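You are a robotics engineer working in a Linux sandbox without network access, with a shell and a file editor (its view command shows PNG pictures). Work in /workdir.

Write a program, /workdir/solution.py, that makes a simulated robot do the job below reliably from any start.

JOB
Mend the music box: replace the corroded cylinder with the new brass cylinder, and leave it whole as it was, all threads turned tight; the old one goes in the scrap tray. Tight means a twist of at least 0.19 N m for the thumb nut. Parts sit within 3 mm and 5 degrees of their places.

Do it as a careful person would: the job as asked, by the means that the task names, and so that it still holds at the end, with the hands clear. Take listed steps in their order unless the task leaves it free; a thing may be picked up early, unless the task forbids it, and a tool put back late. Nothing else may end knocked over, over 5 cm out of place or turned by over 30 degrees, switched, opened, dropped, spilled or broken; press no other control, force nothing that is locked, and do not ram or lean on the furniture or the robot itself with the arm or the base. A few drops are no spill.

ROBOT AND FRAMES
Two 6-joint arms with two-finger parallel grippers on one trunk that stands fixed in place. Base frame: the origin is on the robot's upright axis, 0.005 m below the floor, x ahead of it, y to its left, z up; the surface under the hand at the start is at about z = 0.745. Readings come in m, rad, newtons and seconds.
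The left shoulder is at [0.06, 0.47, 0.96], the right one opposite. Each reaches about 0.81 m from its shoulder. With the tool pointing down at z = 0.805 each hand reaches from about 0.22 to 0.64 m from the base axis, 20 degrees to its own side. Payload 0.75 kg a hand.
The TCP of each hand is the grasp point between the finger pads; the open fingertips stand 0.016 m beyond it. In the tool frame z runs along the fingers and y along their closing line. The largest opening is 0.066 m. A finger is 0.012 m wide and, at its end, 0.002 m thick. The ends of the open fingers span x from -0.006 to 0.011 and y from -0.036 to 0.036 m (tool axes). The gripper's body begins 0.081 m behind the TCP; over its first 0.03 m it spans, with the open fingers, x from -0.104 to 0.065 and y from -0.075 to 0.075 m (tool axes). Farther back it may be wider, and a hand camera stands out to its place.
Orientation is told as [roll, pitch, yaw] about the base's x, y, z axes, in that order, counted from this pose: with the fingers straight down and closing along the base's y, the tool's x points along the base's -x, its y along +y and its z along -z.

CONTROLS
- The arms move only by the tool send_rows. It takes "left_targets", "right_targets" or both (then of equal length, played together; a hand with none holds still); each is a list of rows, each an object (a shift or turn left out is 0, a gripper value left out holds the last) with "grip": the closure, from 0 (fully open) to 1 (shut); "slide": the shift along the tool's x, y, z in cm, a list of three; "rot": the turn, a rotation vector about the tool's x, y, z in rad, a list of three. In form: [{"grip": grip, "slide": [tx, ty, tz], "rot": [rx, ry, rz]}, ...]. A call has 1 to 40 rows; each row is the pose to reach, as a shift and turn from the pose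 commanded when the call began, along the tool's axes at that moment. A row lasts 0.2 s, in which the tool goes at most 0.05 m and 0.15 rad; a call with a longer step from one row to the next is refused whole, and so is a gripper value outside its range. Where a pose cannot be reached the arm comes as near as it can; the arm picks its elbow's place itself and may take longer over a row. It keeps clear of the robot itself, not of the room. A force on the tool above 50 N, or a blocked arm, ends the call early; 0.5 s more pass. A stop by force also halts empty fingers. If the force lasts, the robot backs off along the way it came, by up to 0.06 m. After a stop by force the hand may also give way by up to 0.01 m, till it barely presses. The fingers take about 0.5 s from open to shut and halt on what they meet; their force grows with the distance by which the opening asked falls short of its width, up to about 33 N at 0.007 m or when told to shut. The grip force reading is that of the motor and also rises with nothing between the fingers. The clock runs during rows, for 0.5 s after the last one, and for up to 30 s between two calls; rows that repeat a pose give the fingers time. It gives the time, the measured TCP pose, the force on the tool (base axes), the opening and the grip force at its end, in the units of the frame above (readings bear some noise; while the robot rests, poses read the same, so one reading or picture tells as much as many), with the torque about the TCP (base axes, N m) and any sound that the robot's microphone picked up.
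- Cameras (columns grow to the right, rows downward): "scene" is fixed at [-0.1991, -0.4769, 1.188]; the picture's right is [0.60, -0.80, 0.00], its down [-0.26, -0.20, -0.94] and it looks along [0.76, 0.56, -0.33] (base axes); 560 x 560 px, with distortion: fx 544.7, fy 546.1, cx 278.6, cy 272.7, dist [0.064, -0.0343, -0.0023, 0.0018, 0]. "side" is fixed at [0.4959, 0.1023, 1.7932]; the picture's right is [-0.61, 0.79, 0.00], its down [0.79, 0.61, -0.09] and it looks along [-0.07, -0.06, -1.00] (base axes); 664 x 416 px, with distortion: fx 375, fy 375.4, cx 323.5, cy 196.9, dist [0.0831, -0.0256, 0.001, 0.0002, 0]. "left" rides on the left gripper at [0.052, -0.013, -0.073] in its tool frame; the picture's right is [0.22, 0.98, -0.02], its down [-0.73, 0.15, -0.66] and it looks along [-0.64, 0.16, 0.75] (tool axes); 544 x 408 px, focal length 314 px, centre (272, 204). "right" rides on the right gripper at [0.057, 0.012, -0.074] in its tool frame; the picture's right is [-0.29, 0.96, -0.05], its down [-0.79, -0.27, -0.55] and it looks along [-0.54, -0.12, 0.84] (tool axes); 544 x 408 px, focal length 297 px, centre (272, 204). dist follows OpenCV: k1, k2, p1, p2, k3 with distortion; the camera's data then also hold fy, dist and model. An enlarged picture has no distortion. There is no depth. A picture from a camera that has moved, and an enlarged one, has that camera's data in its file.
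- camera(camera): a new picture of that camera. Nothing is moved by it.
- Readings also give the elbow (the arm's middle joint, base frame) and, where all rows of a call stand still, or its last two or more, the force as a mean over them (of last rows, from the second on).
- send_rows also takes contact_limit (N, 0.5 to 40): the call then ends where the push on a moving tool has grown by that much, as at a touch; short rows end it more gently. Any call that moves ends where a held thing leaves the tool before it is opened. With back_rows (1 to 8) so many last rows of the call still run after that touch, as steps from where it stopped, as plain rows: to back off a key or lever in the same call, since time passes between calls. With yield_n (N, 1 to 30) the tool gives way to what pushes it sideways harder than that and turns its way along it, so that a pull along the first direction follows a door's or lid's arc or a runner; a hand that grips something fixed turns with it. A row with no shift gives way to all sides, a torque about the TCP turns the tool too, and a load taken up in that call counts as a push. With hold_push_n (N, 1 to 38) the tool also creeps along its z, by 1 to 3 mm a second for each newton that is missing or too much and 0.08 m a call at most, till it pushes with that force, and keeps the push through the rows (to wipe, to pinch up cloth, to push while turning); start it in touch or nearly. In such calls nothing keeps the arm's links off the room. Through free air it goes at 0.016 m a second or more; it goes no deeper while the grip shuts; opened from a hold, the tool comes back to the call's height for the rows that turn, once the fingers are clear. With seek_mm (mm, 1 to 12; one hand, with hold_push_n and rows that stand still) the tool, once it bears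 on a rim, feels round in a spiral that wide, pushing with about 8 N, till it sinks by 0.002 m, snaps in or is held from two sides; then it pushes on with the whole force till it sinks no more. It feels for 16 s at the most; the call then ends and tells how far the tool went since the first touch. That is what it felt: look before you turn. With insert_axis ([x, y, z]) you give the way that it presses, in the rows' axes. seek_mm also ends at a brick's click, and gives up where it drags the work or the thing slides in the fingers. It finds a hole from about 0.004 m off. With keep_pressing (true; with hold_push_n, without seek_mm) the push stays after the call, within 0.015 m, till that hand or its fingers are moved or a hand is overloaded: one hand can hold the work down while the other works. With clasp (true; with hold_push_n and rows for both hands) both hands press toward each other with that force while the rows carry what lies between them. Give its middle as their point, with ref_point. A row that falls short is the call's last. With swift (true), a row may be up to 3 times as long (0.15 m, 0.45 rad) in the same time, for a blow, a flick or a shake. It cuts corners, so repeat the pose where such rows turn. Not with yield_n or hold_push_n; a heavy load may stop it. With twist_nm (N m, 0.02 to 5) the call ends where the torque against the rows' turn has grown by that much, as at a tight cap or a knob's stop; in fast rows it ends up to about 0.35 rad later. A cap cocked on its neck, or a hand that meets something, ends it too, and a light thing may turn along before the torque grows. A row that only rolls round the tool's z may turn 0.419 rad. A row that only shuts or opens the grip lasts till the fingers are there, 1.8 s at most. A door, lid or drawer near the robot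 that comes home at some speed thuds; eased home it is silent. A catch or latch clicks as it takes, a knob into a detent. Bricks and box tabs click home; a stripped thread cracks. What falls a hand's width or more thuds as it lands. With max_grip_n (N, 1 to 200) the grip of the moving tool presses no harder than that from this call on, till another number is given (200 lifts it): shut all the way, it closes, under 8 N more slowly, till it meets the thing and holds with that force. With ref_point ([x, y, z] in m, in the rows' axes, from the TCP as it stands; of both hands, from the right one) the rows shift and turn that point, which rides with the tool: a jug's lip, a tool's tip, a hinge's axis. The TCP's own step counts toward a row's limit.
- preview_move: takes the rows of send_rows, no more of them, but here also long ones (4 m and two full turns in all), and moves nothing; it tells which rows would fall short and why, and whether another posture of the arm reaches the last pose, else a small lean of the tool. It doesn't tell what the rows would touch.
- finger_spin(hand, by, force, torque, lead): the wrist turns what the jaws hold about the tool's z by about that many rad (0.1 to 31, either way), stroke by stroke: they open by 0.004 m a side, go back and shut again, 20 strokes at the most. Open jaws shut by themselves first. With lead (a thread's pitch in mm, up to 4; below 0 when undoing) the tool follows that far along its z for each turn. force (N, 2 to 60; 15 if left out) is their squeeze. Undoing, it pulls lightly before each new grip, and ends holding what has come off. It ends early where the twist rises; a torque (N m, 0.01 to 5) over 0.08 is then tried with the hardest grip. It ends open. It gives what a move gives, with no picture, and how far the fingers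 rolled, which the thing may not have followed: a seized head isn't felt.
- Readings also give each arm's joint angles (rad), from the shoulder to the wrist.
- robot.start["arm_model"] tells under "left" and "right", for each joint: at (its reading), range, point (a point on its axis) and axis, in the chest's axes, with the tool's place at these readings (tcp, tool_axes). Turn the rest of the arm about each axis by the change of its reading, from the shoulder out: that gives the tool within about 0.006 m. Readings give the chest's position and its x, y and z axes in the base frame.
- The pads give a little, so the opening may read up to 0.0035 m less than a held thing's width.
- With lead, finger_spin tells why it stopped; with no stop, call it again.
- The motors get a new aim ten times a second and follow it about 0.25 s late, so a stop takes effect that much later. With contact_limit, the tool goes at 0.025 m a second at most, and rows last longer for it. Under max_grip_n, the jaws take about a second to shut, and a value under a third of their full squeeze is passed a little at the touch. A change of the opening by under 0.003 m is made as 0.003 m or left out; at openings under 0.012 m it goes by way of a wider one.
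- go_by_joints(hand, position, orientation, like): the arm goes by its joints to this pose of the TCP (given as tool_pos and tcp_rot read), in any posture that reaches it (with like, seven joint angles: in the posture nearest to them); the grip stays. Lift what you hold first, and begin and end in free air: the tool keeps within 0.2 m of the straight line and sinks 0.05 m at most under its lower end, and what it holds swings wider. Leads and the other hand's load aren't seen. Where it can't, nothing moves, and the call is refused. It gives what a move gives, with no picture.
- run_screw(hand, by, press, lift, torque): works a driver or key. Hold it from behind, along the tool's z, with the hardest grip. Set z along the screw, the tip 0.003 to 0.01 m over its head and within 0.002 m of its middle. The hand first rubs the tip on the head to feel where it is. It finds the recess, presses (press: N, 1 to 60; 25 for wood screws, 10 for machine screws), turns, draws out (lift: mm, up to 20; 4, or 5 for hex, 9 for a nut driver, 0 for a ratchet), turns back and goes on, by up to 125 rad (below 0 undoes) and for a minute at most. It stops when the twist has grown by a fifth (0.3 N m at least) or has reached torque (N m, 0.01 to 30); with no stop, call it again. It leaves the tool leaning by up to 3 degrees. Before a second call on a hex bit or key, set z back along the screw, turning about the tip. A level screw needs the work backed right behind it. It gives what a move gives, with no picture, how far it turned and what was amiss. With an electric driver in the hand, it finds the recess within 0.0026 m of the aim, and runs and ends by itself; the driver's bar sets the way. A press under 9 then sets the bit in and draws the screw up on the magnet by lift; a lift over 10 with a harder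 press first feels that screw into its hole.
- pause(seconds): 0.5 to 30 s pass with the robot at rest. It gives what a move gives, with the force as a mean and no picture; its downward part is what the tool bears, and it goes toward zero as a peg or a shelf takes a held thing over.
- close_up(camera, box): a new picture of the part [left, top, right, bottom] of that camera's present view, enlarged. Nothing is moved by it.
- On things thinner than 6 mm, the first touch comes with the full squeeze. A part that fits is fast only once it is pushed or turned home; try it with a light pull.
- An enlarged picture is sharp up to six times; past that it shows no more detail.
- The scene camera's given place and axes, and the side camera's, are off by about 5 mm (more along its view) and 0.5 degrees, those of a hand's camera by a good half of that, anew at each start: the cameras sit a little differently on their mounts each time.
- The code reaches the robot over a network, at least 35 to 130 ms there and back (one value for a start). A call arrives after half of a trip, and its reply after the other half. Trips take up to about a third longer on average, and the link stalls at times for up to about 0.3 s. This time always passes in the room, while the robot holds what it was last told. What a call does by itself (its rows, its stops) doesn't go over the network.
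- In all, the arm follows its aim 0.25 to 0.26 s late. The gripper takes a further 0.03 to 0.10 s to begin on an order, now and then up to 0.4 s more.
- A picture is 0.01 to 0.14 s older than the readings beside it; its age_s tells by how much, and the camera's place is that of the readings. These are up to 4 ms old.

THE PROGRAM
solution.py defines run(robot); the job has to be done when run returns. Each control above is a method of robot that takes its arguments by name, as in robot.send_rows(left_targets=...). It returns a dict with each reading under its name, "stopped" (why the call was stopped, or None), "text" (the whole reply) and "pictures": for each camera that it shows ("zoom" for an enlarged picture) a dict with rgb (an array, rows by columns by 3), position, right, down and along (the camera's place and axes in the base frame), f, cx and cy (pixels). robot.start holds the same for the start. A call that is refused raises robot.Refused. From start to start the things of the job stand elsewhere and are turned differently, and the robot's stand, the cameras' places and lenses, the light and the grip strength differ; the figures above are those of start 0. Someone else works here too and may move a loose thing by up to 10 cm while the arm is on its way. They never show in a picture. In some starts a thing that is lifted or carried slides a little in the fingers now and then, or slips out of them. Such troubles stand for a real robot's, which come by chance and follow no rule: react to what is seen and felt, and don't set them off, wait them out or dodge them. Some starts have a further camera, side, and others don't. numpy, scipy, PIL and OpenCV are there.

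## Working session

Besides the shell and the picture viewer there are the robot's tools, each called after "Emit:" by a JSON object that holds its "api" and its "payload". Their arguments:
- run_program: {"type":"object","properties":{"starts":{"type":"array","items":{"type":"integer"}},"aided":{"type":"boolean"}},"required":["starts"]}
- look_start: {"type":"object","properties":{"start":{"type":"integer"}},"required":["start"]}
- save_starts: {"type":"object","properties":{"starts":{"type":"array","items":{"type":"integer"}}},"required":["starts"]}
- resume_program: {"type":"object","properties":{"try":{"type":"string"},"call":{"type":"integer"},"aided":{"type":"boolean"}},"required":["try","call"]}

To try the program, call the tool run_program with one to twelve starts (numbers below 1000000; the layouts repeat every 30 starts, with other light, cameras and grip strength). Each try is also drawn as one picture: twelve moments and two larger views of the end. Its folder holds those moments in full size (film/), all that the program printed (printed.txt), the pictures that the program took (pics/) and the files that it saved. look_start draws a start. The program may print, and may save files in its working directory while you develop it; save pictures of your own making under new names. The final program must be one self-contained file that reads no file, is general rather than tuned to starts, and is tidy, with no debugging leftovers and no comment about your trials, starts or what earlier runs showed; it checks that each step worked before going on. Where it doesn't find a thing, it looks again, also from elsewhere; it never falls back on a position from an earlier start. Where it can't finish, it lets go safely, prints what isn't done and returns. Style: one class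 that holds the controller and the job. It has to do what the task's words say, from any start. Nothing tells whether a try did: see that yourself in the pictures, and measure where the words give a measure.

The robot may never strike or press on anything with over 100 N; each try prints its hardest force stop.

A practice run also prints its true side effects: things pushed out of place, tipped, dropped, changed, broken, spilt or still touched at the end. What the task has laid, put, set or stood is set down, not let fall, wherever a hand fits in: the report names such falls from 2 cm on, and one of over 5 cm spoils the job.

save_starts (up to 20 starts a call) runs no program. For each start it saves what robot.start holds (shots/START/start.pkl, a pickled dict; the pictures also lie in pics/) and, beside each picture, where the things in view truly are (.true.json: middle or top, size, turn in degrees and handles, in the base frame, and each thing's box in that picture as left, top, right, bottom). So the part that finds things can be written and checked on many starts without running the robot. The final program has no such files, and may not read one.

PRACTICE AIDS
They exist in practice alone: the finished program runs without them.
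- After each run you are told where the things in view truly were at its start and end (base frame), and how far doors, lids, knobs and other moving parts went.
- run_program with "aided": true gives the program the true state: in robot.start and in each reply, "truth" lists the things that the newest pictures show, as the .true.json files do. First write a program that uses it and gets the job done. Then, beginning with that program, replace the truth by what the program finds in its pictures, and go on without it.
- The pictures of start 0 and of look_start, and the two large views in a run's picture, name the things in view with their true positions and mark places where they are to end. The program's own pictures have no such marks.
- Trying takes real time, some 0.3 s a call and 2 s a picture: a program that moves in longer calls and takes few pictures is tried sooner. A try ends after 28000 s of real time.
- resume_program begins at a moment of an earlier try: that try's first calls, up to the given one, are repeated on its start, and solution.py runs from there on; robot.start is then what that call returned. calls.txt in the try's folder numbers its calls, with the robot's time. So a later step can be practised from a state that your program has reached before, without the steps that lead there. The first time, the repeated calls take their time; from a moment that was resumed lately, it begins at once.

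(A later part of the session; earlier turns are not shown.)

Emit:
{"api": "run_program", "payload": {"starts": [1,3,9], "aided": true}}

```text
start 1: the program ran to its end; ended at 324 s after 56 calls; force stops 0; side effects: none; picture: runs/005_start1/film.png
truly, at the start (base frame, m): music box middle [0.39, -0.132, 0.777], turned -105.0 degrees; brass cylinder middle [0.33, -0.38, 0.766], turned -94.0 degrees; bearing bridge middle [0.408, -0.137, 0.815], turned -105.0 degrees; thumb nut middle [0.436, -0.068, 0.819], turned 46.0 degrees; thumb nut middle [0.397, -0.211, 0.819], turned -23.0 degrees; corroded cylinder middle [0.39, -0.132, 0.8], turned -105.0 degrees; scrap top [0.402, 0.121, 0.734], turned -107.0 degrees; scrap tray middle [0.402, 0.121, 0.744], turned -107.0 degrees; cylinder holder middle [0.33, -0.38, 0.751], turned -94.0 degrees; music box leaflet middle [0.674, -0.068, 0.863], turned -87.0 degrees
truly, at the end (base frame, m): music box middle [0.389, -0.132, 0.777], turned -105.0 degrees; brass cylinder middle [0.33, -0.38, 0.766], turned -94.0 degrees; bearing bridge middle [0.408, -0.137, 0.815], turned -105.0 degrees; thumb nut middle [0.436, -0.068, 0.819], turned 46.0 degrees; thumb nut middle [0.396, -0.211, 0.825], turned -157.0 degrees; corroded cylinder middle [0.389, -0.131, 0.8], turned -105.0 degrees; scrap top [0.402, 0.121, 0.734], turned -107.0 degrees; cylinder holder middle [0.33, -0.38, 0.751], turned -94.0 degrees; music box leaflet middle [0.674, -0.068, 0.863], turned -87.0 degrees; scrap tray middle [0.402, 0.121, 0.744], turned -107.0 degrees
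0659
right_gripper_force: 0.1
right_joint angles: [0.658, 0.463, 0.0, 1.707, -0.042, 1.026, -2.105]
right_elbow: [0.2077, -0.3549, 1.2019]
fingers rolled: -6.283
strokes: 3
[([0.436, -0.068, 0.819], 46.0, 0), ([0.397, -0.211, 0.821], -25.0, 0)] [([0.389, -0.132, 0.777], -105.0, 0)]
t: 190.1
right_tool_pos: [0.3997, -0.2162, 0.8357]
right_tcp_rot: [0.071, 0.0, 2.754]
right_contact_force: [-0.3, 0.7, -0.6]
right_mean force: [-0.31, -0.03, -0.28]
right_wrist_torque: [-0.08, -0.02, 0.05]
right_gripper_width: 0.0613
right_gripper_force: 0.1
right_joint angles: [0.658, 0.463, 0.0, 1.698, -0.042, 1.044, -2.073]
right_elbow: [0.2077, -0.3549, 1.2019]
fingers rolled: -6.283
strokes: 4
[([0.436, -0.068, 0.819], 46.0, 0), ([0.396, -0.212, 0.822], -24.0, 0)] [([0.389, -0.132, 0.777], -105.0, 0)]
t: 223.0
right_tool_pos: [0.3993, -0.2159, 0.8362]
right_tcp_rot: [0.073, -0.002, 2.742]
right_contact_force: [0.3, -0.1, -0.5]
right_mean force: [-0.06, 0.04, 0.1]
right_wrist_torque: [-0.04, -0.06, 0.01]
right_gripper_width: 0.0412
right_gripper_force: 0.2
right_joint angles: [0.66, 0.463, 0.0, 1.696, -0.04, 1.047, -2.061]
right_elbow: [0.2077, -0.3549, 1.2019]
fingers rolled: -6.283
strokes: 3
[([0.436, -0.068, 0.819], 46.0, 0), ([0.396, -0.211, 0.823], -23.0, 0)] [([0.389, -0.132, 0.777], -105.0, 0)]
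t: 272.9
right_tool_pos: [0.3975, -0.2148, 0.845]
right_tcp_rot: [0.072, 0.005, 2.718]
right_contact_force: [-0.9, 0.9, 0.4]
right_mean force: [-1.14, -0.67, 0.35]
right_wrist_torque: [-0.07, -0.04, 0.07]
right_gripper_width: 0.0657
right_gripper_force: 0.0
right_joint angles: [0.667, 0.443, 0.0, 1.696, -0.045, 1.063, -2.03]
right_elbow: [0.2028, -0.3569, 1.2059]
fingers rolled: -6.283
strokes: 3
[([0.436, -0.068, 0.819], 46.0, 0), ([0.396, -0.211, 0.824], -16.0, 0)] [([0.389, -0.132, 0.777], -105.0, 0)]
t: 321.6
right_tool_pos: [0.4033, -0.2139, 0.8524]
right_tcp_rot: [-0.052, 0.028, 0.253]
right_contact_force: [-1.4, -0.5, 1.6]
right_mean force: [-0.56, -0.26, 1.54]
right_wrist_torque: [-0.17, 0.13, -0.04]
right_gripper_width: 0.0
right_gripper_force: 24.2
right_joint angles: [0.658, 0.436, 0.0, 1.677, -0.042, 1.075, 0.424]
right_elbow: [0.2029, -0.359, 1.2069]
fingers rolled: -3.84
strokes: 2
stopped: the grip shut on nothing
[([0.436, -0.068, 0.819], 46.0, 0), ([0.396, -0.211, 0.825], -157.0, 0)] [([0.389, -0.132, 0.777], -105.0, 0)]
[([0.436, -0.068, 0.819], 46.0, 0), ([0.396, -0.211, 0.825], -157.0, 0)] [([0.389, -0.132, 0.777], -105.0, 0)]
real 292 s, cpu 2 s, calls 57

start 3: the program ran to its end; ended at 97 s after 52 calls; force stops 0; side effects: mb nut1 is still touched; picture: runs/005_start3/film.png
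truly, at the start (base frame, m): music box middle [0.412, -0.003, 0.777], turned -97.0 degrees; brass cylinder middle [0.4, -0.248, 0.767], turned 91.0 degrees; bearing bridge middle [0.429, -0.006, 0.81], turned -97.0 degrees; thumb nut middle [0.445, 0.059, 0.814], turned -97.0 degrees; thumb nut middle [0.429, -0.072, 0.815], turned -116.0 degrees; corroded cylinder middle [0.412, -0.003, 0.797], turned -97.0 degrees; scrap top [0.433, 0.304, 0.739], turned -81.0 degrees; cylinder holder middle [0.4, -0.248, 0.753], turned -89.0 degrees; scrap tray middle [0.433, 0.304, 0.749], turned -81.0 degrees
truly, at the end (base frame, m): music box middle [0.406, -0.011, 0.78], turned -101.0 degrees; brass cylinder middle [0.4, -0.248, 0.767], turned 91.0 degrees; bearing bridge middle [0.423, -0.014, 0.814], turned -101.0 degrees; thumb nut middle [0.444, 0.05, 0.815], turned -101.0 degrees; thumb nut middle [0.419, -0.08, 0.821], turned 44.0 degrees; corroded cylinder middle [0.406, -0.011, 0.801], turned -101.0 degrees; scrap top [0.433, 0.304, 0.739], turned -81.0 degrees; cylinder holder middle [0.4, -0.248, 0.753], turned -89.0 degrees; scrap tray middle [0.433, 0.304, 0.749], turned -81.0 degrees; music box leaflet middle [0.754, 0.146, 0.867], turned -110.0 degrees
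 -1.5  6.1]
   lower [-0.48 -0.14 -0.48] [ 0.23  0.33 -0.17] 6.8 [-3.  -2.8  4.9]
   settle [-0.48 -0.14 -0.48] [ 0.23  0.33 -0.17]
   settle [-0.47 -0.04 -0.47] [0.19 0.27 0.17]
   settle [-0.47 -0.04 -0.47] [0.19 0.27 0.17]
   settle [-0.47  0.06 -0.37] [0.19 0.26 0.34]
   settle [ 0.72 -0.14 -0.57] [ 0.22 -0.14  0.34]
   settle [ 0.82 -0.14 -0.47] [ 0.22 -0.13  0.11]
   box q 0.58 n 478
   learn right [-0.5 -0.  -0.2] [-0.17 -0.32 -0.24] chi 1.6 [ 0.4142  0.001   0.7333 -1.6986  0.9369]
   part thumb nut q 0.51 [ 0.04 -0.13  0.38] [0. 0. 0.]
   settle [-1.72 -0.37 -0.09] [-0.14  0.38  0.04]
   settle [ 0.29 -0.56 -0.56] [0.16 0.12 0.03]
   settle [ 0.2  -0.56 -0.56] [0.15 0.2  0.03]
   settle [ 0.09 -0.55 -0.56] [0.15 0.2  0.03]
   settle [ 1.29 -0.32 -0.54] [0.37 0.   0.08]
   settle [ 1.48 -0.13 -0.64] [ 0.49 -0.02 -0.1 ]
0.0227 t: 50.6
left_tool_pos: [0.3256, 0.5203, 1.0575]
left_tcp_rot: [-0.016, 0.011, 0.18]
left_contact_force: [-3.2, -1.1, -3.1]
left_mean force: [-3.84, -1.12, -2.71]
left_wrist_torque: [0.03, 0.07, 0.02]
left_gripper_width: 0.0661
left_gripper_force: 0.1
left_joint angles: [-0.199, -0.286, 0.0, 1.881, 0.016, 1.557, -0.019]
left_elbow: [0.033, 0.465, 1.2651]
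right_tool_pos: [0.4315, -0.0768, 0.825]
right_tcp_rot: [-0.043, 0.033, 0.874]
right_contact_force: [-1.3, -0.2, 3.9]
right_mean force: [-0.18, -0.26, 4.5]
right_wrist_torque: [0.38, 0.08, -0.06]
right_gripper_width: 0.0227
right_gripper_force: 33.1
right_joint angles: [0.831, 0.833, 0.0, 1.054, -0.045, 1.288, -0.031]
right_elbow: [0.2372, -0.277, 1.118]
right joints allow a turn about the tool's z of: [2.967, -2.967]
chest position: [-0.0001, -0.0, 0.9602]
chest axes: [[1.0, 0.0, 0.0], [0.0, 1.0, -0.0001], [0.0, 0.0001, 1.0]]
[([0.445, 0.059, 0.814], -97.0, 0), ([0.429, -0.073, 0.815], -116.0, 0)] [([0.412, -0.004, 0.777], -97.0, 0)]
t: 95.2
right_tool_pos: [0.4305, -0.0794, 0.8202]
right_tcp_rot: [0.073, -0.038, -2.572]
right_contact_force: [1.2, 1.4, -1.4]
right_wrist_torque: [-0.05, -0.19, -0.03]
right_gripper_width: 0.0227
right_gripper_force: 33.2
right_joint angles: [0.834, 0.848, 0.0, 1.044, -0.063, 1.306, -2.861]
right_elbow: [0.2381, -0.2739, 1.1141]
fingers rolled: -2.67
strokes: 5
stopped: the arm has no room for the strokes
[([0.445, 0.056, 0.814], -98.0, 0), ([0.427, -0.076, 0.815], 43.0, 0)] [([0.411, -0.007, 0.777], -98.0, 0)]
[([0.444, 0.05, 0.815], -101.0, 2), ([0.419, -0.08, 0.821], 44.0, 2)] [([0.406, -0.011, 0.78], -101.0, 2)]
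real 104 s, cpu 2 s, calls 53

start 9: the program ran to its end; ended at 102 s after 48 calls; force stops 0; side effects: mb nut1 is still touched; picture: runs/005_start9/film.png
truly, at the start (base frame, m): music box middle [0.471, -0.122, 0.791], turned -90.0 degrees; brass cylinder middle [0.324, -0.228, 0.78], turned -95.0 degrees; bearing bridge middle [0.49, -0.122, 0.829], turned -90.0 degrees; thumb nut middle [0.499, -0.047, 0.833], turned -90.0 degrees; thumb nut middle [0.499, -0.196, 0.833], turned -90.0 degrees; corroded cylinder middle [0.471, -0.122, 0.814], turned -90.0 degrees; scrap top [0.392, 0.245, 0.748], turned -87.0 degrees; cylinder holder middle [0.324, -0.228, 0.764], turned -95.0 degrees; scrap tray middle [0.392, 0.245, 0.758], turned -87.0 degrees; music box leaflet middle [0.698, 0.06, 0.877], turned -95.0 degrees
truly, at the end (base frame, m): music box middle [0.463, -0.124, 0.792], turned -94.0 degrees; brass cylinder middle [0.324, -0.228, 0.78], turned -95.0 degrees; bearing bridge middle [0.483, -0.125, 0.83], turned -94.0 degrees; thumb nut middle [0.497, -0.051, 0.833], turned -94.0 degrees; thumb nut middle [0.487, -0.2, 0.836], turned 147.0 degrees; corroded cylinder middle [0.463, -0.124, 0.816], turned -94.0 degrees; scrap top [0.392, 0.245, 0.748], turned -87.0 degrees; cylinder holder middle [0.324, -0.228, 0.764], turned -95.0 degrees; music box leaflet middle [0.698, 0.06, 0.877], turned -95.0 degrees; scrap tray middle [0.392, 0.245, 0.758], turned -87.0 degrees
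 3.2]
   lower [-0.29  0.03  0.13] [-0.17  0.03 -0.16] 1.3 [-0.3 -0.2  3.7]
   settle [-0.29  0.03  0.13] [-0.17  0.03 -0.16]
   settle [-0.34 -0.24  0.5 ] [-0.28 -0.01  0.24]
   settle [-0.44 -0.14  0.49] [-0.28 -0.01  0.35]
   settle [-0.44 -0.14  0.49] [-0.27 -0.01  0.24]
   settle [1.14 0.49 0.47] [-0.13 -0.27  0.08]
   settle [-0.55  0.62  0.45] [-0.23  0.12 -0.17]
   box q 0.61 n 281
   learn right [-0.2  0.1 -0.6] [-0.2   0.16  0.12] chi 1.1 [ 0.4707 -0.1321  0.7421 -1.5902  1.0441]
   part thumb nut q 0.50 [ 0.45 -0.1  -0.52] [ 0. -0.  0.]
   settle [-1.05  0.18  1.42] [-0.34  0.13 -0.1 ]
   settle [-0.76  0.28  1.41] [-0.43 -0.05  0.07]
   settle [-0.02  0.41  1.56] [-0.59 -0.34  0.25]
   settle [-0.02  0.41  1.56] [-0.53 -0.44  0.26]
   settle [0.13 0.33 1.62] [-0.78 -0.47  0.08]
   settle [0.03 0.22 1.63] [-0.78 -0.47  0.08]
0.0262 t: 46.1
left_tool_pos: [0.3275, 0.5193, 1.0542]
left_tcp_rot: [-0.017, 0.018, 0.18]
left_contact_force: [-0.3, -0.1, -3.3]
left_mean force: [-0.67, -0.49, -3.98]
left_wrist_torque: [0.03, -0.14, 0.01]
left_gripper_width: 0.0659
left_gripper_force: 0.0
left_joint angles: [-0.195, -0.276, 0.0, 1.883, 0.017, 1.552, -0.016]
left_elbow: [0.036, 0.4652, 1.2649]
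right_tool_pos: [0.4971, -0.1948, 0.8444]
right_tcp_rot: [0.068, -0.021, 0.519]
right_contact_force: [0.9, -0.6, 3.6]
right_mean force: [1.81, -0.03, 3.66]
right_wrist_torque: [-0.04, 0.08, -0.08]
right_gripper_width: 0.0262
right_gripper_force: 30.7
right_joint angles: [0.536, 0.675, 0.0, 1.283, 0.073, 1.162, -0.012]
right_elbow: [0.261, -0.3511, 1.1571]
right joints allow a turn about the tool's z of: [2.967, -2.967]
chest position: [-0.0, 0.0, 0.9601]
chest axes: [[1.0, 0.0, 0.0], [0.0, 1.0, 0.0], [0.0, 0.0, 1.0]]
[([0.499, -0.047, 0.833], -90.0, 0), ([0.498, -0.196, 0.833], -90.0, 0)] [([0.47, -0.121, 0.791], -90.0, 0)]
t: 100.0
right_tool_pos: [0.4946, -0.1953, 0.8416]
right_tcp_rot: [-0.054, -0.024, 3.11]
right_contact_force: [6.0, 4.2, 2.6]
right_wrist_torque: [-0.42, -0.1, -0.05]
right_gripper_width: 0.0262
right_gripper_force: 30.9
right_joint angles: [0.541, 0.681, 0.0, 1.283, 0.063, 1.169, -2.594]
right_elbow: [0.2609, -0.3492, 1.1561]
fingers rolled: -4.084
strokes: 6
stopped: the arm has no room for the strokes
[([0.499, -0.048, 0.833], -91.0, 0), ([0.497, -0.196, 0.833], 147.0, 0)] [([0.47, -0.122, 0.791], -91.0, 0)]
[([0.497, -0.051, 0.833], -94.0, 1), ([0.487, -0.2, 0.836], 147.0, 1)] [([0.463, -0.124, 0.792], -94.0, 1)]
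real 103 s, cpu 2 s, calls 49
```

```bash
cd /workdir; ls; wc -l src/*
```

```text
an1.py
an2.py
ba.py
cams.py
devlog.py
e1.py
e2.py
e3.py
f1.py
f2.pkl
f2.py
f3.pkl
f3.py
f4.pkl
f4.py
fb.pkl
fb.py
he.py
he2.py
kin.py
ld.py
lib0.py
lib1.py
mod0.py
mont.py
pics
reach.py
rect.py
runs
shots
solution.py
src
start0
t1.py
tbl.py
tri.py
v
vis0.py
  165 src/a_geom.py
  251 src/b_vision.py
  249 src/c_ctrl.py
  665 total
```

```bash
cd /workdir; cat src/a_geom.py
```

```text
"""Mend the music box: swap its corroded cylinder for the brass one.

The hand cameras do the measuring.  Each is first calibrated on its own fingers.  Solid
models of the things are then laid over the pictures, by colour to find them and by their
edges to place them, and every sight of the box refines a model of the arms' own errors.
"""
from types import SimpleNamespace

import cv2
import numpy as np
from numpy.linalg import inv, norm
from scipy.spatial import ConvexHull
from scipy.spatial.transform import Rotation

X, Y, Z = np.eye(3)
MM = 0.001


# ---------------------------------------------------------------- poses and kinematics

def turn(vector):
    return cv2.Rodrigues(np.asarray(vector, float))[0]


def rotvec(rotation):
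    return Rotation.from_matrix(rotation).as_rotvec()


def pose(rotation=np.eye(3), place=(0, 0, 0)):
    matrix = np.eye(4)
    matrix[:3, :3], matrix[:3, 3] = rotation, place
    return matrix


def shift(vector):
    return pose(place=vector)


def swing(vector, pivot):
    """The turn by a rotation vector about a point."""
    rotation = turn(vector)
    return pose(rotation, pivot - rotation @ pivot)


def apply(matrix, points):
    return np.asarray(points) @ matrix[:3, :3].T + matrix[:3, 3]


def gap(start, end):
    """Shift and rotation vector that lead from one pose to another, in their common axes."""
    return np.r_[end[:3, 3] - start[:3, 3], rotvec(end[:3, :3] @ start[:3, :3].T)]


def moved(start, step):
    return pose(turn(step[3:]) @ start[:3, :3], start[:3, 3] + step[:3])


def heading(vector):
    return np.arctan2(vector[1], vector[0])


def wrap(angle, period=2 * np.pi):
    return (angle + period / 2) % period - period / 2


def forward(arm, angles):
    """Tool pose and Jacobian at these joint angles."""
    chain, axes, points = np.eye(4), [], []
    for axis, point, angle in zip(arm.axes, arm.points, angles - arm.zero):
        axes.append(chain[:3, :3] @ axis)
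        points.append(apply(chain, point))
        chain = chain @ swing(axis * angle, point)
    tool = chain @ arm.tool
    return tool, np.c_[np.cross(axes, tool[:3, 3] - points), axes].T


def inverse(arm, goal):
    """Joint angles for a tool pose, with the elbow up and the wrist not flipped."""
    wrist = goal[:3, 3] - arm.hand_length * goal[:3, 2]
    waist = arm.zero[0] + arm.axes[0, 2] * wrap(heading(wrist - arm.shoulder)
                                                - heading(arm.points[4] - arm.shoulder))
    angles = np.array([waist, 0.5, 1.2, 0, 0, 0])
    for _ in range(20):
        tool, jacobian = forward(arm, angles)
        back = -arm.hand_length * tool[:3, 2]
        error = wrist - tool[:3, 3] - back
        if norm(error) < 1e-5:
            break
        slope = jacobian[:3, :3] + np.cross(jacobian[3:, :3].T, back).T
        angles[:3] += np.clip(np.linalg.solve(slope, error), -0.5, 0.5)
        angles[2] = max(angles[2], 0.1)
    along, (roll_axis, pitch_axis) = goal[:3, 2], jacobian[3:, 3:5].T
    bend = np.cross(pitch_axis, tool[:3, 2])
    angles[3] = np.arctan2(along @ np.cross(roll_axis, bend), along @ bend)
    angles[4] = np.arccos(np.clip(along @ tool[:3, 2], -1, 1))
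    tool, jacobian = forward(arm, angles)
    angles[5] = gap(tool, goal)[3:] @ jacobian[3:, 5]
    return angles


def joint_errors(arm, angles, flaws):
    """How far the joints stand from their readings: six offsets and three sags under weight."""
    tool, jacobian = forward(arm, angles)
    levers = jacobian[2] + np.cross(jacobian[3:].T, -arm.hand_length / 2 * tool[:3, 2])[:, 2]
    return flaws[:6] - levers * [0, flaws[6], flaws[7], flaws[8], flaws[8], 0]


# ---------------------------------------------------------------- the things, in mm at nominal size

TABLE, WALNUT, BRASS, STEEL, VERDIGRIS, BLACK, BEECH, GREY = range(8)
COLOURS = [(93, 76, 58), (75, 52, 34), (108, 82, 28), (101, 99, 92),
           (80, 109, 81), (42, 41, 38), (120, 90, 56), (72, 70, 66)]


def block(x0, x1, y0, y1, z0, z1, material):
    """A solid is its middle, its half sizes, a flag for each round axis, and its material."""
    low, high = np.array([x0, y0, z0]), np.array([x1, y1, z1])
    return [*(low + high) / 2, *abs(high - low) / 2, 0, 0, 0, material]


def drum(x, y, radius, z0, z1, material):
    return [x, y, (z0 + z1) / 2, radius, radius, (z1 - z0) / 2, 1, 1, 0, material]


def cylinder(material):
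    return [[0, 0, 0, half, radius, radius, 0, 1, 1, material]
            for half, radius in ((60, 15), (64, 6), (78, 3))]


def sized(solids, scale, place=(0, 0, 0)):
    """The solids in metres, at this scale, with their origin at a place given in nominal mm."""
    solids = np.array(solids, float)
    solids[:, :3] += place
    solids[:, :6] *= scale * MM
    return solids


SIDES = (-1, 1)
BOX = [block(-119.5, 119.5, -69, 69, 0, 5, WALNUT), block(-115, 115, -64.6, 64.6, 5, 38.5, WALNUT),
       block(-105.4, 105.4, -56.4, 56.4, 38.5, 43.6, BRASS),
       block(-36.2, 36.2, -52.3, -36.3, 43.6, 58, BRASS), block(-36.2, 36.2, -52.3, -15.4, 58, 59.5, STEEL),
       drum(-86, -37.1, 15.9, 43.6, 55.2, BRASS), drum(-86, -37.1, 4.9, 55.2, 59.8, BRASS),
       drum(88, -38, 11.7, 47, 50.5, BRASS), drum(88, -38, 2, 50.5, 57.6, STEEL),
       *(drum(x, -43.9, 2.8, 59.5, 59.8, BLACK) for x in (-26, 0, 26)),
       *(block(s * 65.3, s * 76.8, y0, y1, 43.6, top, BRASS) for s in SIDES
         for y0, y1, top in ((-13, -3.7, 70.8), (-3.7, 3.7, 64), (3.7, 43, 70.8))),
       *(drum(s * 71, 27, 2.5, 70.8, 89.8, STEEL) for s in SIDES)]
BRIDGE = [block(-82, 82, 35.2, 48, 0, 3.6, STEEL), block(-19.3, 19.3, 37, 45.9, 3.6, 19, BLACK),
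          *(block(s * 65.3, s * 82, -10.8, 35.2, 0, 3.6, STEEL) for s in SIDES)]
NUT = [drum(0, 0, 6.8, 0, 8, BRASS), drum(0, 0, 12.7, 8, 20, BRASS), drum(0, 0, 2.9, 19, 20.1, WALNUT)]
HOLDER = [block(-90, 90, -40, 40, 0, 10, BEECH),
          *(block(s * 65.5, s * 76.5, y0, y1, 10, top, BEECH) for s in SIDES
            for y0, y1, top in ((-15.5, -3.8, 39), (-3.8, 3.8, 31), (3.8, 15.5, 39)))]
CYLINDER_SEAT, BRIDGE_SEAT, HOLDER_SEAT = (0, 0, 67), (0, 0, 70.8), (0, 0, 34)
NUT_SEATS = [(s * 71, 27, 74.8) for s in SIDES]

# One finger in the tool's axes, with the jaws shut: its straight edges and two convex pieces.
FINGER_EDGES = MM * np.array([
    [(8.6, 1.6, 15.5), (18.7, 24.8, -36)], [(8.6, -0.1, 15.5), (-1.35, -0.1, 15.6)],
    [(-1.35, -0.1, 15.6), (-19.5, 5.0, -36)], [(8.6, -0.1, 15.5), (18.4, 5.4, -36)],
    [(2.35, 1.7, -2.1), (9.6, 5.8, -40)], [(2.35, 1.7, -2.1), (-11.15, 5.4, -40)]])
KNUCKLE = [(19.1, 26, -38), (18.8, 5.6, -38), (-20.3, 26, -38), (-20.3, 5.2, -38)]
FINGER_HULLS = [ConvexHull(MM * np.array(KNUCKLE + rest)).equations for rest in (
    [(8.6, 0, 15.5), (-1.4, 0, 15.5), (8.6, 1.6, 15.5), (-1.4, 1.6, 15.5)],
    [(33, 6, -48), (33, 32, -48), (33, 8, -66), (33, 35, -66), (-30, 8, -70), (-30, 35, -70)])]
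```

```bash
cd /workdir; cat src/b_vision.py
```

```text
def spaced(length):
    """Evenly spread shares from -1 to 1, about every 2.5 mm of this length."""
    count = max(1, round(length / (2.5 * MM)))
    return (2 * np.arange(count)[:, None] + 1) / count - 1


def edge_points(solids, eye):
    """Points and tangents on the solids' edges and on their outlines as seen from the eye."""
    points, tangents = [], []
    for middle, half, curved in zip(solids[:, :3], solids[:, 3:6], solids[:, 6:9]):
        for index in np.flatnonzero(curved == 0):
            axis, u, v = np.roll(np.eye(3), -index, 0)
            lines = (u + v, u - v, v - u, -u - v)
            if curved.any():
                angle = np.pi * spaced(2 * np.pi * (half @ u + 2 * MM))
                for side in SIDES:
                    points.append(middle + half * (side * axis + np.cos(angle) * u + np.sin(angle) * v))
                    tangents.append(np.cos(angle) * v - np.sin(angle) * u)
                out = (eye - middle) / half * curved
                lines = [(out + side * np.sqrt(out @ out - 1) * np.cross(axis, out)) / (out @ out)
                         for side in SIDES if out @ out > 1]
            share = spaced(2 * half[index])
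            for line in lines:
                points.append(middle + half * (line + share * axis))
                tangents.append(axis + 0 * share)
    return np.concatenate(points), np.concatenate(tangents)


def cast(solids, eye, rays, grow=0.0):
    """For each ray: how many of its lengths away it meets a solid, which material, which face."""
    half, curved = np.maximum(solids[:, 3:6] + grow, 1e-5), solids[:, 6:9]
    origin, way = (eye - solids[:, :3]) / half, rays[:, None] / half + 1e-12
    a = (way * way * curved).sum(2) + 1e-18
    b = (way * (origin * curved)).sum(2)
    square = b * b - a * ((origin * origin * curved).sum(1) - 1)
    root = np.sqrt(np.maximum(square, 0))
    entries = np.dstack([(-np.sign(way) - origin) / way, (-b - root) / a])
    near = entries.max(2)
    far = np.minimum(((np.sign(way) - origin) / way).min(2), (root - b) / a)
    near[(square < 0) | (near > far) | (near < 0)] = np.inf
    first = np.arange(len(rays)), near.argmin(1)
    met = np.isfinite(near[first])
    return (near[first], np.where(met, solids[first[1], 9], TABLE).astype(int),
            np.where(met, entries[first].argmax(1), -1))


# ---------------------------------------------------------------- pictures

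def tones(rgb):
    """Log brightness, red against green and yellow against blue: their steps ignore the light."""
    mix = np.float32([[1 / 3, 1, 0.5], [1 / 3, -1, 0.5], [1 / 3, 0, -1]])
    return np.log(np.asarray(rgb, np.float32) + 10) @ mix


TONES = tones(COLOURS)


def camera_pose(picture):
    axes = np.array([picture["right"], picture["down"], picture["along"]]).T
    return pose(Rotation.from_matrix(axes).as_matrix(), picture["position"])


def make_view(picture, mount, opening):
    """A hand camera's picture.  Its blockers are (solids, pose) pairs that may hide what is sought."""
    image = tones(cv2.GaussianBlur(np.asarray(picture["rgb"], np.float32), (0, 0), 0.8))
    return SimpleNamespace(image=image, size=np.array(image.shape[1::-1]), focal=picture["f"],
                           centre=np.array([picture["cx"], picture["cy"]]) - 0.5,
                           mount=mount, opening=opening, blockers=[])


def project(view, points):
    return points[..., :2] / np.maximum(points[..., 2:], 1e-3) * view.focal + view.centre


def rays_at(view, pixels):
    return np.concatenate([(pixels - view.centre) / view.focal, np.ones_like(pixels[..., :1])], -1)


def sample(image, pixels):
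    return cv2.remap(image, pixels.astype(np.float32), None, cv2.INTER_LINEAR,
                     borderMode=cv2.BORDER_REPLICATE)


def in_sight(view, points, margin=0.7 * MM):
    """Which points (camera axes) are in the picture and hidden by neither finger nor blocker."""
    pixels = project(view, points)
    seen = (points[:, 2] > 0.01) & (pixels > 3).all(1) & (pixels < view.size - 4).all(1)
    for side in SIDES:
        eye = view.mount[:3, 3] * [1, side, 1] - Y * view.opening / 2
        rays = points @ view.mount[:3, :3].T * [1, side, 1]
        for hull in FINGER_HULLS:
            slope = rays @ hull[:, :3].T + 1e-15
            at = (margin - hull[:, 3] - hull[:, :3] @ eye) / slope
            seen &= np.where(slope < 0, at, 0).max(1, initial=0) > np.where(slope > 0, at, 1).min(1, initial=1)
    for solids, place in view.blockers:
        seen &= cast(solids, inv(place)[:3, 3], points @ place[:3, :3], margin)[0] > 1
    return seen


def across(view, place, points, tangents):
    """Pixels of edge points, the edges' normals there, and how many pixels each stands for."""
    pixels = project(view, apply(place, points))
    along = project(view, apply(place, points + 2.5 * MM * tangents)) - pixels
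    length = norm(along, axis=1) + 1e-9
    return pixels, along[:, ::-1] * [1, -1] / length[:, None], length


def visible_edges(view, place, solids):
    """Edge points that the view shows: points, normals, expected steps in tone, weights."""
    eye = inv(place)[:3, 3]
    points, tangents = edge_points(solids, eye)
    seen = np.flatnonzero(in_sight(view, apply(place, points)))
    seen = seen[cast(solids, eye, points[seen] - eye, -0.05 * MM)[0] > 0.999]
    pixels, normals, length = across(view, place, points[seen], tangents[seen])
    depth, material, face = zip(*(cast(solids, eye, rays_at(view, pixels + 0.7 * side * normals) @ place[:3, :3])
                                  for side in SIDES))
    jump = abs(np.minimum(depth[0], 9) - np.minimum(depth[1], 9)) > 4 * MM
    weight = np.max([1.0 * (material[0] != material[1]), 0.7 * jump, 0.25 * (face[0] != face[1])], 0)
    keep = weight > 0
    return (points[seen][keep], normals[keep], (TONES[material[1]] - TONES[material[0]])[keep],
            (weight * np.minimum(length / 4, 1))[keep])


def finger_edges(view, place, lines):
    """The same for the fingers' own edges."""
    ways = lines[:, 1] - lines[:, 0]
    shares = np.linspace(0.12, 0.9, 14)[:, None, None]
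    points = (lines[:, 0] + shares * ways).reshape(-1, 3) + Y * view.opening / 2
    tangents = np.tile(ways, (len(shares), 1))
    points, tangents = np.r_[points, points * [1, -1, 1]], np.r_[tangents, tangents * [1, -1, 1]]
    pixels, normals, _ = across(view, place, points, tangents)
    keep = ((pixels > 5) & (pixels < view.size - 5)).all(1)
    return points[keep], normals[keep], 0 * points[keep], np.ones(keep.sum())


def edge_candidates(view, pixels, normals, steps, radius):
    """The three likeliest edges along each normal: their offsets and how much to believe them."""
    offsets = np.arange(-radius - 2, radius + 3)
    line = pixels[:, None] + offsets[:, None] * normals[:, None]
    aside = normals[:, None, ::-1] * [1, -1]
    profile = sum(sample(view.image, line + by * aside) for by in (-1.5, 0, 1.5)) / 3
    slope = np.sqrt((profile[:, 2:] - profile[:, :-2]) ** 2 @ [1, 1, 0.6])
    before, here, after = slope[:, :-2], slope[:, 1:-1], slope[:, 2:]
    expected = norm(steps[:, 1:], axis=1, keepdims=True)
    found = np.einsum("nkc,nc->nk", (profile[:, 4:] - profile[:, :-4])[..., 1:], steps[:, 1:])
    trust = np.minimum(expected / 0.4, 1)
    hue = 0.6 * (1 - trust) + trust * np.clip(0.15 + 2.5 * found / (expected ** 2 + 1e-6), 0.05, 1)
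    belief = here ** 2 / (here ** 2 + 0.06 ** 2) * ((here >= before) & (here > after)) * hue
    peaks = offsets[2:-2] + (before - after) / 2 / np.minimum(before - 2 * here + after, -1e-6)
    best = np.argsort(-belief, 1)[:, :3]
    return np.take_along_axis(peaks, best, 1), np.take_along_axis(belief, best, 1)


def align(views, model, guess, doubt, radii=(12, 7, 5, 4), edges=visible_edges):
    """Lay a model's edges on those of pictures from one camera place.

    doubt is how far the guess may be off: three shifts and three turns in the model's axes.
    Gives the model's pose in the camera's axes and the share of its edges that were met.
    """
    place, stiffness = guess, np.diag(10 / np.square(doubt))
    for radius in radii:
        found = []
        for view in views:
            points, normals, steps, weights = edges(view, place, model)
            if len(points):
                spots = apply(place, points)
                found.append((points, normals, weights, spots[:, :2] / spots[:, 2:], 0 * weights + view.focal,
                              *edge_candidates(view, project(view, spots), normals, steps, radius)))
        if sum(len(each[0]) for each in found) < 15:
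            return guess, 0.0
        points, normals, weights, start, focal, offsets, beliefs = map(np.concatenate, zip(*found))
        for blur in np.geomspace(radius / 2, radius / 5, 4):
            spots = apply(place, points)
            flat = spots[:, :2] / spots[:, 2:]
            errors = offsets - (focal * ((flat - start) * normals).sum(1))[:, None]
            shares = beliefs * np.exp(-0.5 * np.minimum((errors / blur) ** 2, 50))
            total = shares.sum(1)
            met, error = weights * total / (total + 0.25), (shares * errors).sum(1) / (total + 1e-30)
            slope = np.c_[normals, -(normals * flat).sum(1)] * (focal / spots[:, 2])[:, None] @ place[:3, :3]
            slope = np.c_[slope, np.cross(points, slope)] / blur
            strayed = gap(np.eye(4), inv(guess) @ place)
            step = np.linalg.solve(slope.T * met @ slope + stiffness,
                                   slope.T @ (met * error / blur) - stiffness @ strayed)
            place = place @ pose(turn(step[3:]), step[:3])
    return place, met.sum() / weights.sum()


def calibrate_mount(views, mount):
    """The camera's true place on the hand, from pictures of the fingers at several openings."""
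    place, score = inv(mount), 0
    grid = MM * np.stack(np.meshgrid(range(-11, 12), range(-11, 12), range(-20, 21, 2)), -1).reshape(-1, 3)
    for view in views:
        soft = cv2.GaussianBlur(view.image, (0, 0), 2)
        points, normals, _, _ = finger_edges(view, place, FINGER_EDGES)
        pixels = project(view, apply(place, points) + grid[:, None])
        step = norm(sample(soft, pixels + 2 * normals) - sample(soft, pixels - 2 * normals), axis=2)
        score = score + (step / (step + 0.15)).mean(1)
    place, quality = align(views, FINGER_EDGES, shift(grid[score.argmax()]) @ place,
                           [0.02] * 3 + [0.005] * 3, (7, 5, 3, 3), finger_edges)
    return inv(place), quality


def colour_map(view, blur=2):
    """The softened tones, with a fourth layer that is 0 where fingers or blockers cover them."""
    grid = np.stack(np.meshgrid(*(np.arange(0, count, 4) + 1.5 for count in view.size)), -1)
    clear = in_sight(view, rays_at(view, grid.reshape(-1, 2)), 1.5 * MM).reshape(grid.shape[:2])
    return np.dstack([cv2.GaussianBlur(view.image, (0, 0), blur),
                      cv2.resize(clear.astype(np.float32), tuple(view.size))])


def colour_patch(solids, place, count=400, margin=0.015):
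    """Points spread over a thing and the ground round it as the camera sees them, and their tones."""
    eye = inv(place)[:3, 3]
    low, high = (solids[:, :3] - solids[:, 3:6]).min(0), (solids[:, :3] + solids[:, 3:6]).max(0)
    spread = (np.arange(count)[:, None] * [0.8191725, 0.6710436, 0.5497005] + 0.5) % 1
    rays = (low + high) / 2 + (spread - 0.5) * ((high - low) * [1, 1, 0.6] + 2 * margin) - eye
    depth, material, _ = cast(solids, eye, rays)
    return eye + rays * np.where(np.isfinite(depth), depth, 1)[:, None], TONES[material]


def likeness(view, colours, patch, places):
    """How well the picture's colours agree with a patch at each of many poses: 1 at best."""
    points, expected = patch
    spots = np.float32(points) @ np.float32(places[:, :3, :3]).transpose(0, 2, 1) + np.float32(places[:, None, :3, 3])
    seen = sample(colours, project(view, spots))
    clear, gain = seen[..., 3], np.float32([0.25, 1.3, 1])
    a, b, count = seen[..., :3] * gain * seen[..., 3:], expected * gain, clear.sum(1) + 1e-3
    sum_a, sum_b = a.sum(1), clear @ b
    shared = np.einsum("knc,nc->k", a, b) - (sum_a * sum_b).sum(1) / count
    spread = (np.einsum("knc,knc->k", a, seen[..., :3] * gain) + clear @ (b * b).sum(1)
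              - (sum_a ** 2 + sum_b ** 2).sum(1) / count)
    return 2 * shared / (spread + 0.2 * b.var(0).sum() * len(b))


def drift(view, colours, solids, place, doubt):
    """Let a pose wander to where the colours agree best."""
    chance, doubt = np.random.default_rng(0), np.array(doubt, float)
    for round_ in range(8):
        if round_ % 3 == 0:
            patch = colour_patch(solids, place)
        steps = chance.normal(size=(300, 6)) * doubt
        steps[0] = 0
        trials = np.tile(np.eye(4), (len(steps), 1, 1))
        trials[:, :3, :3], trials[:, :3, 3] = Rotation.from_rotvec(steps[:, 3:]).as_matrix(), steps[:, :3]
        scores = likeness(view, colours, patch, place @ trials)
        step = steps[np.argsort(-scores)[:5]].mean(0)
        place = place @ pose(turn(step[3:]), step[:3])
        doubt *= [0.65] * 3 + [0.75] * 3
    return place, scores.max()
```

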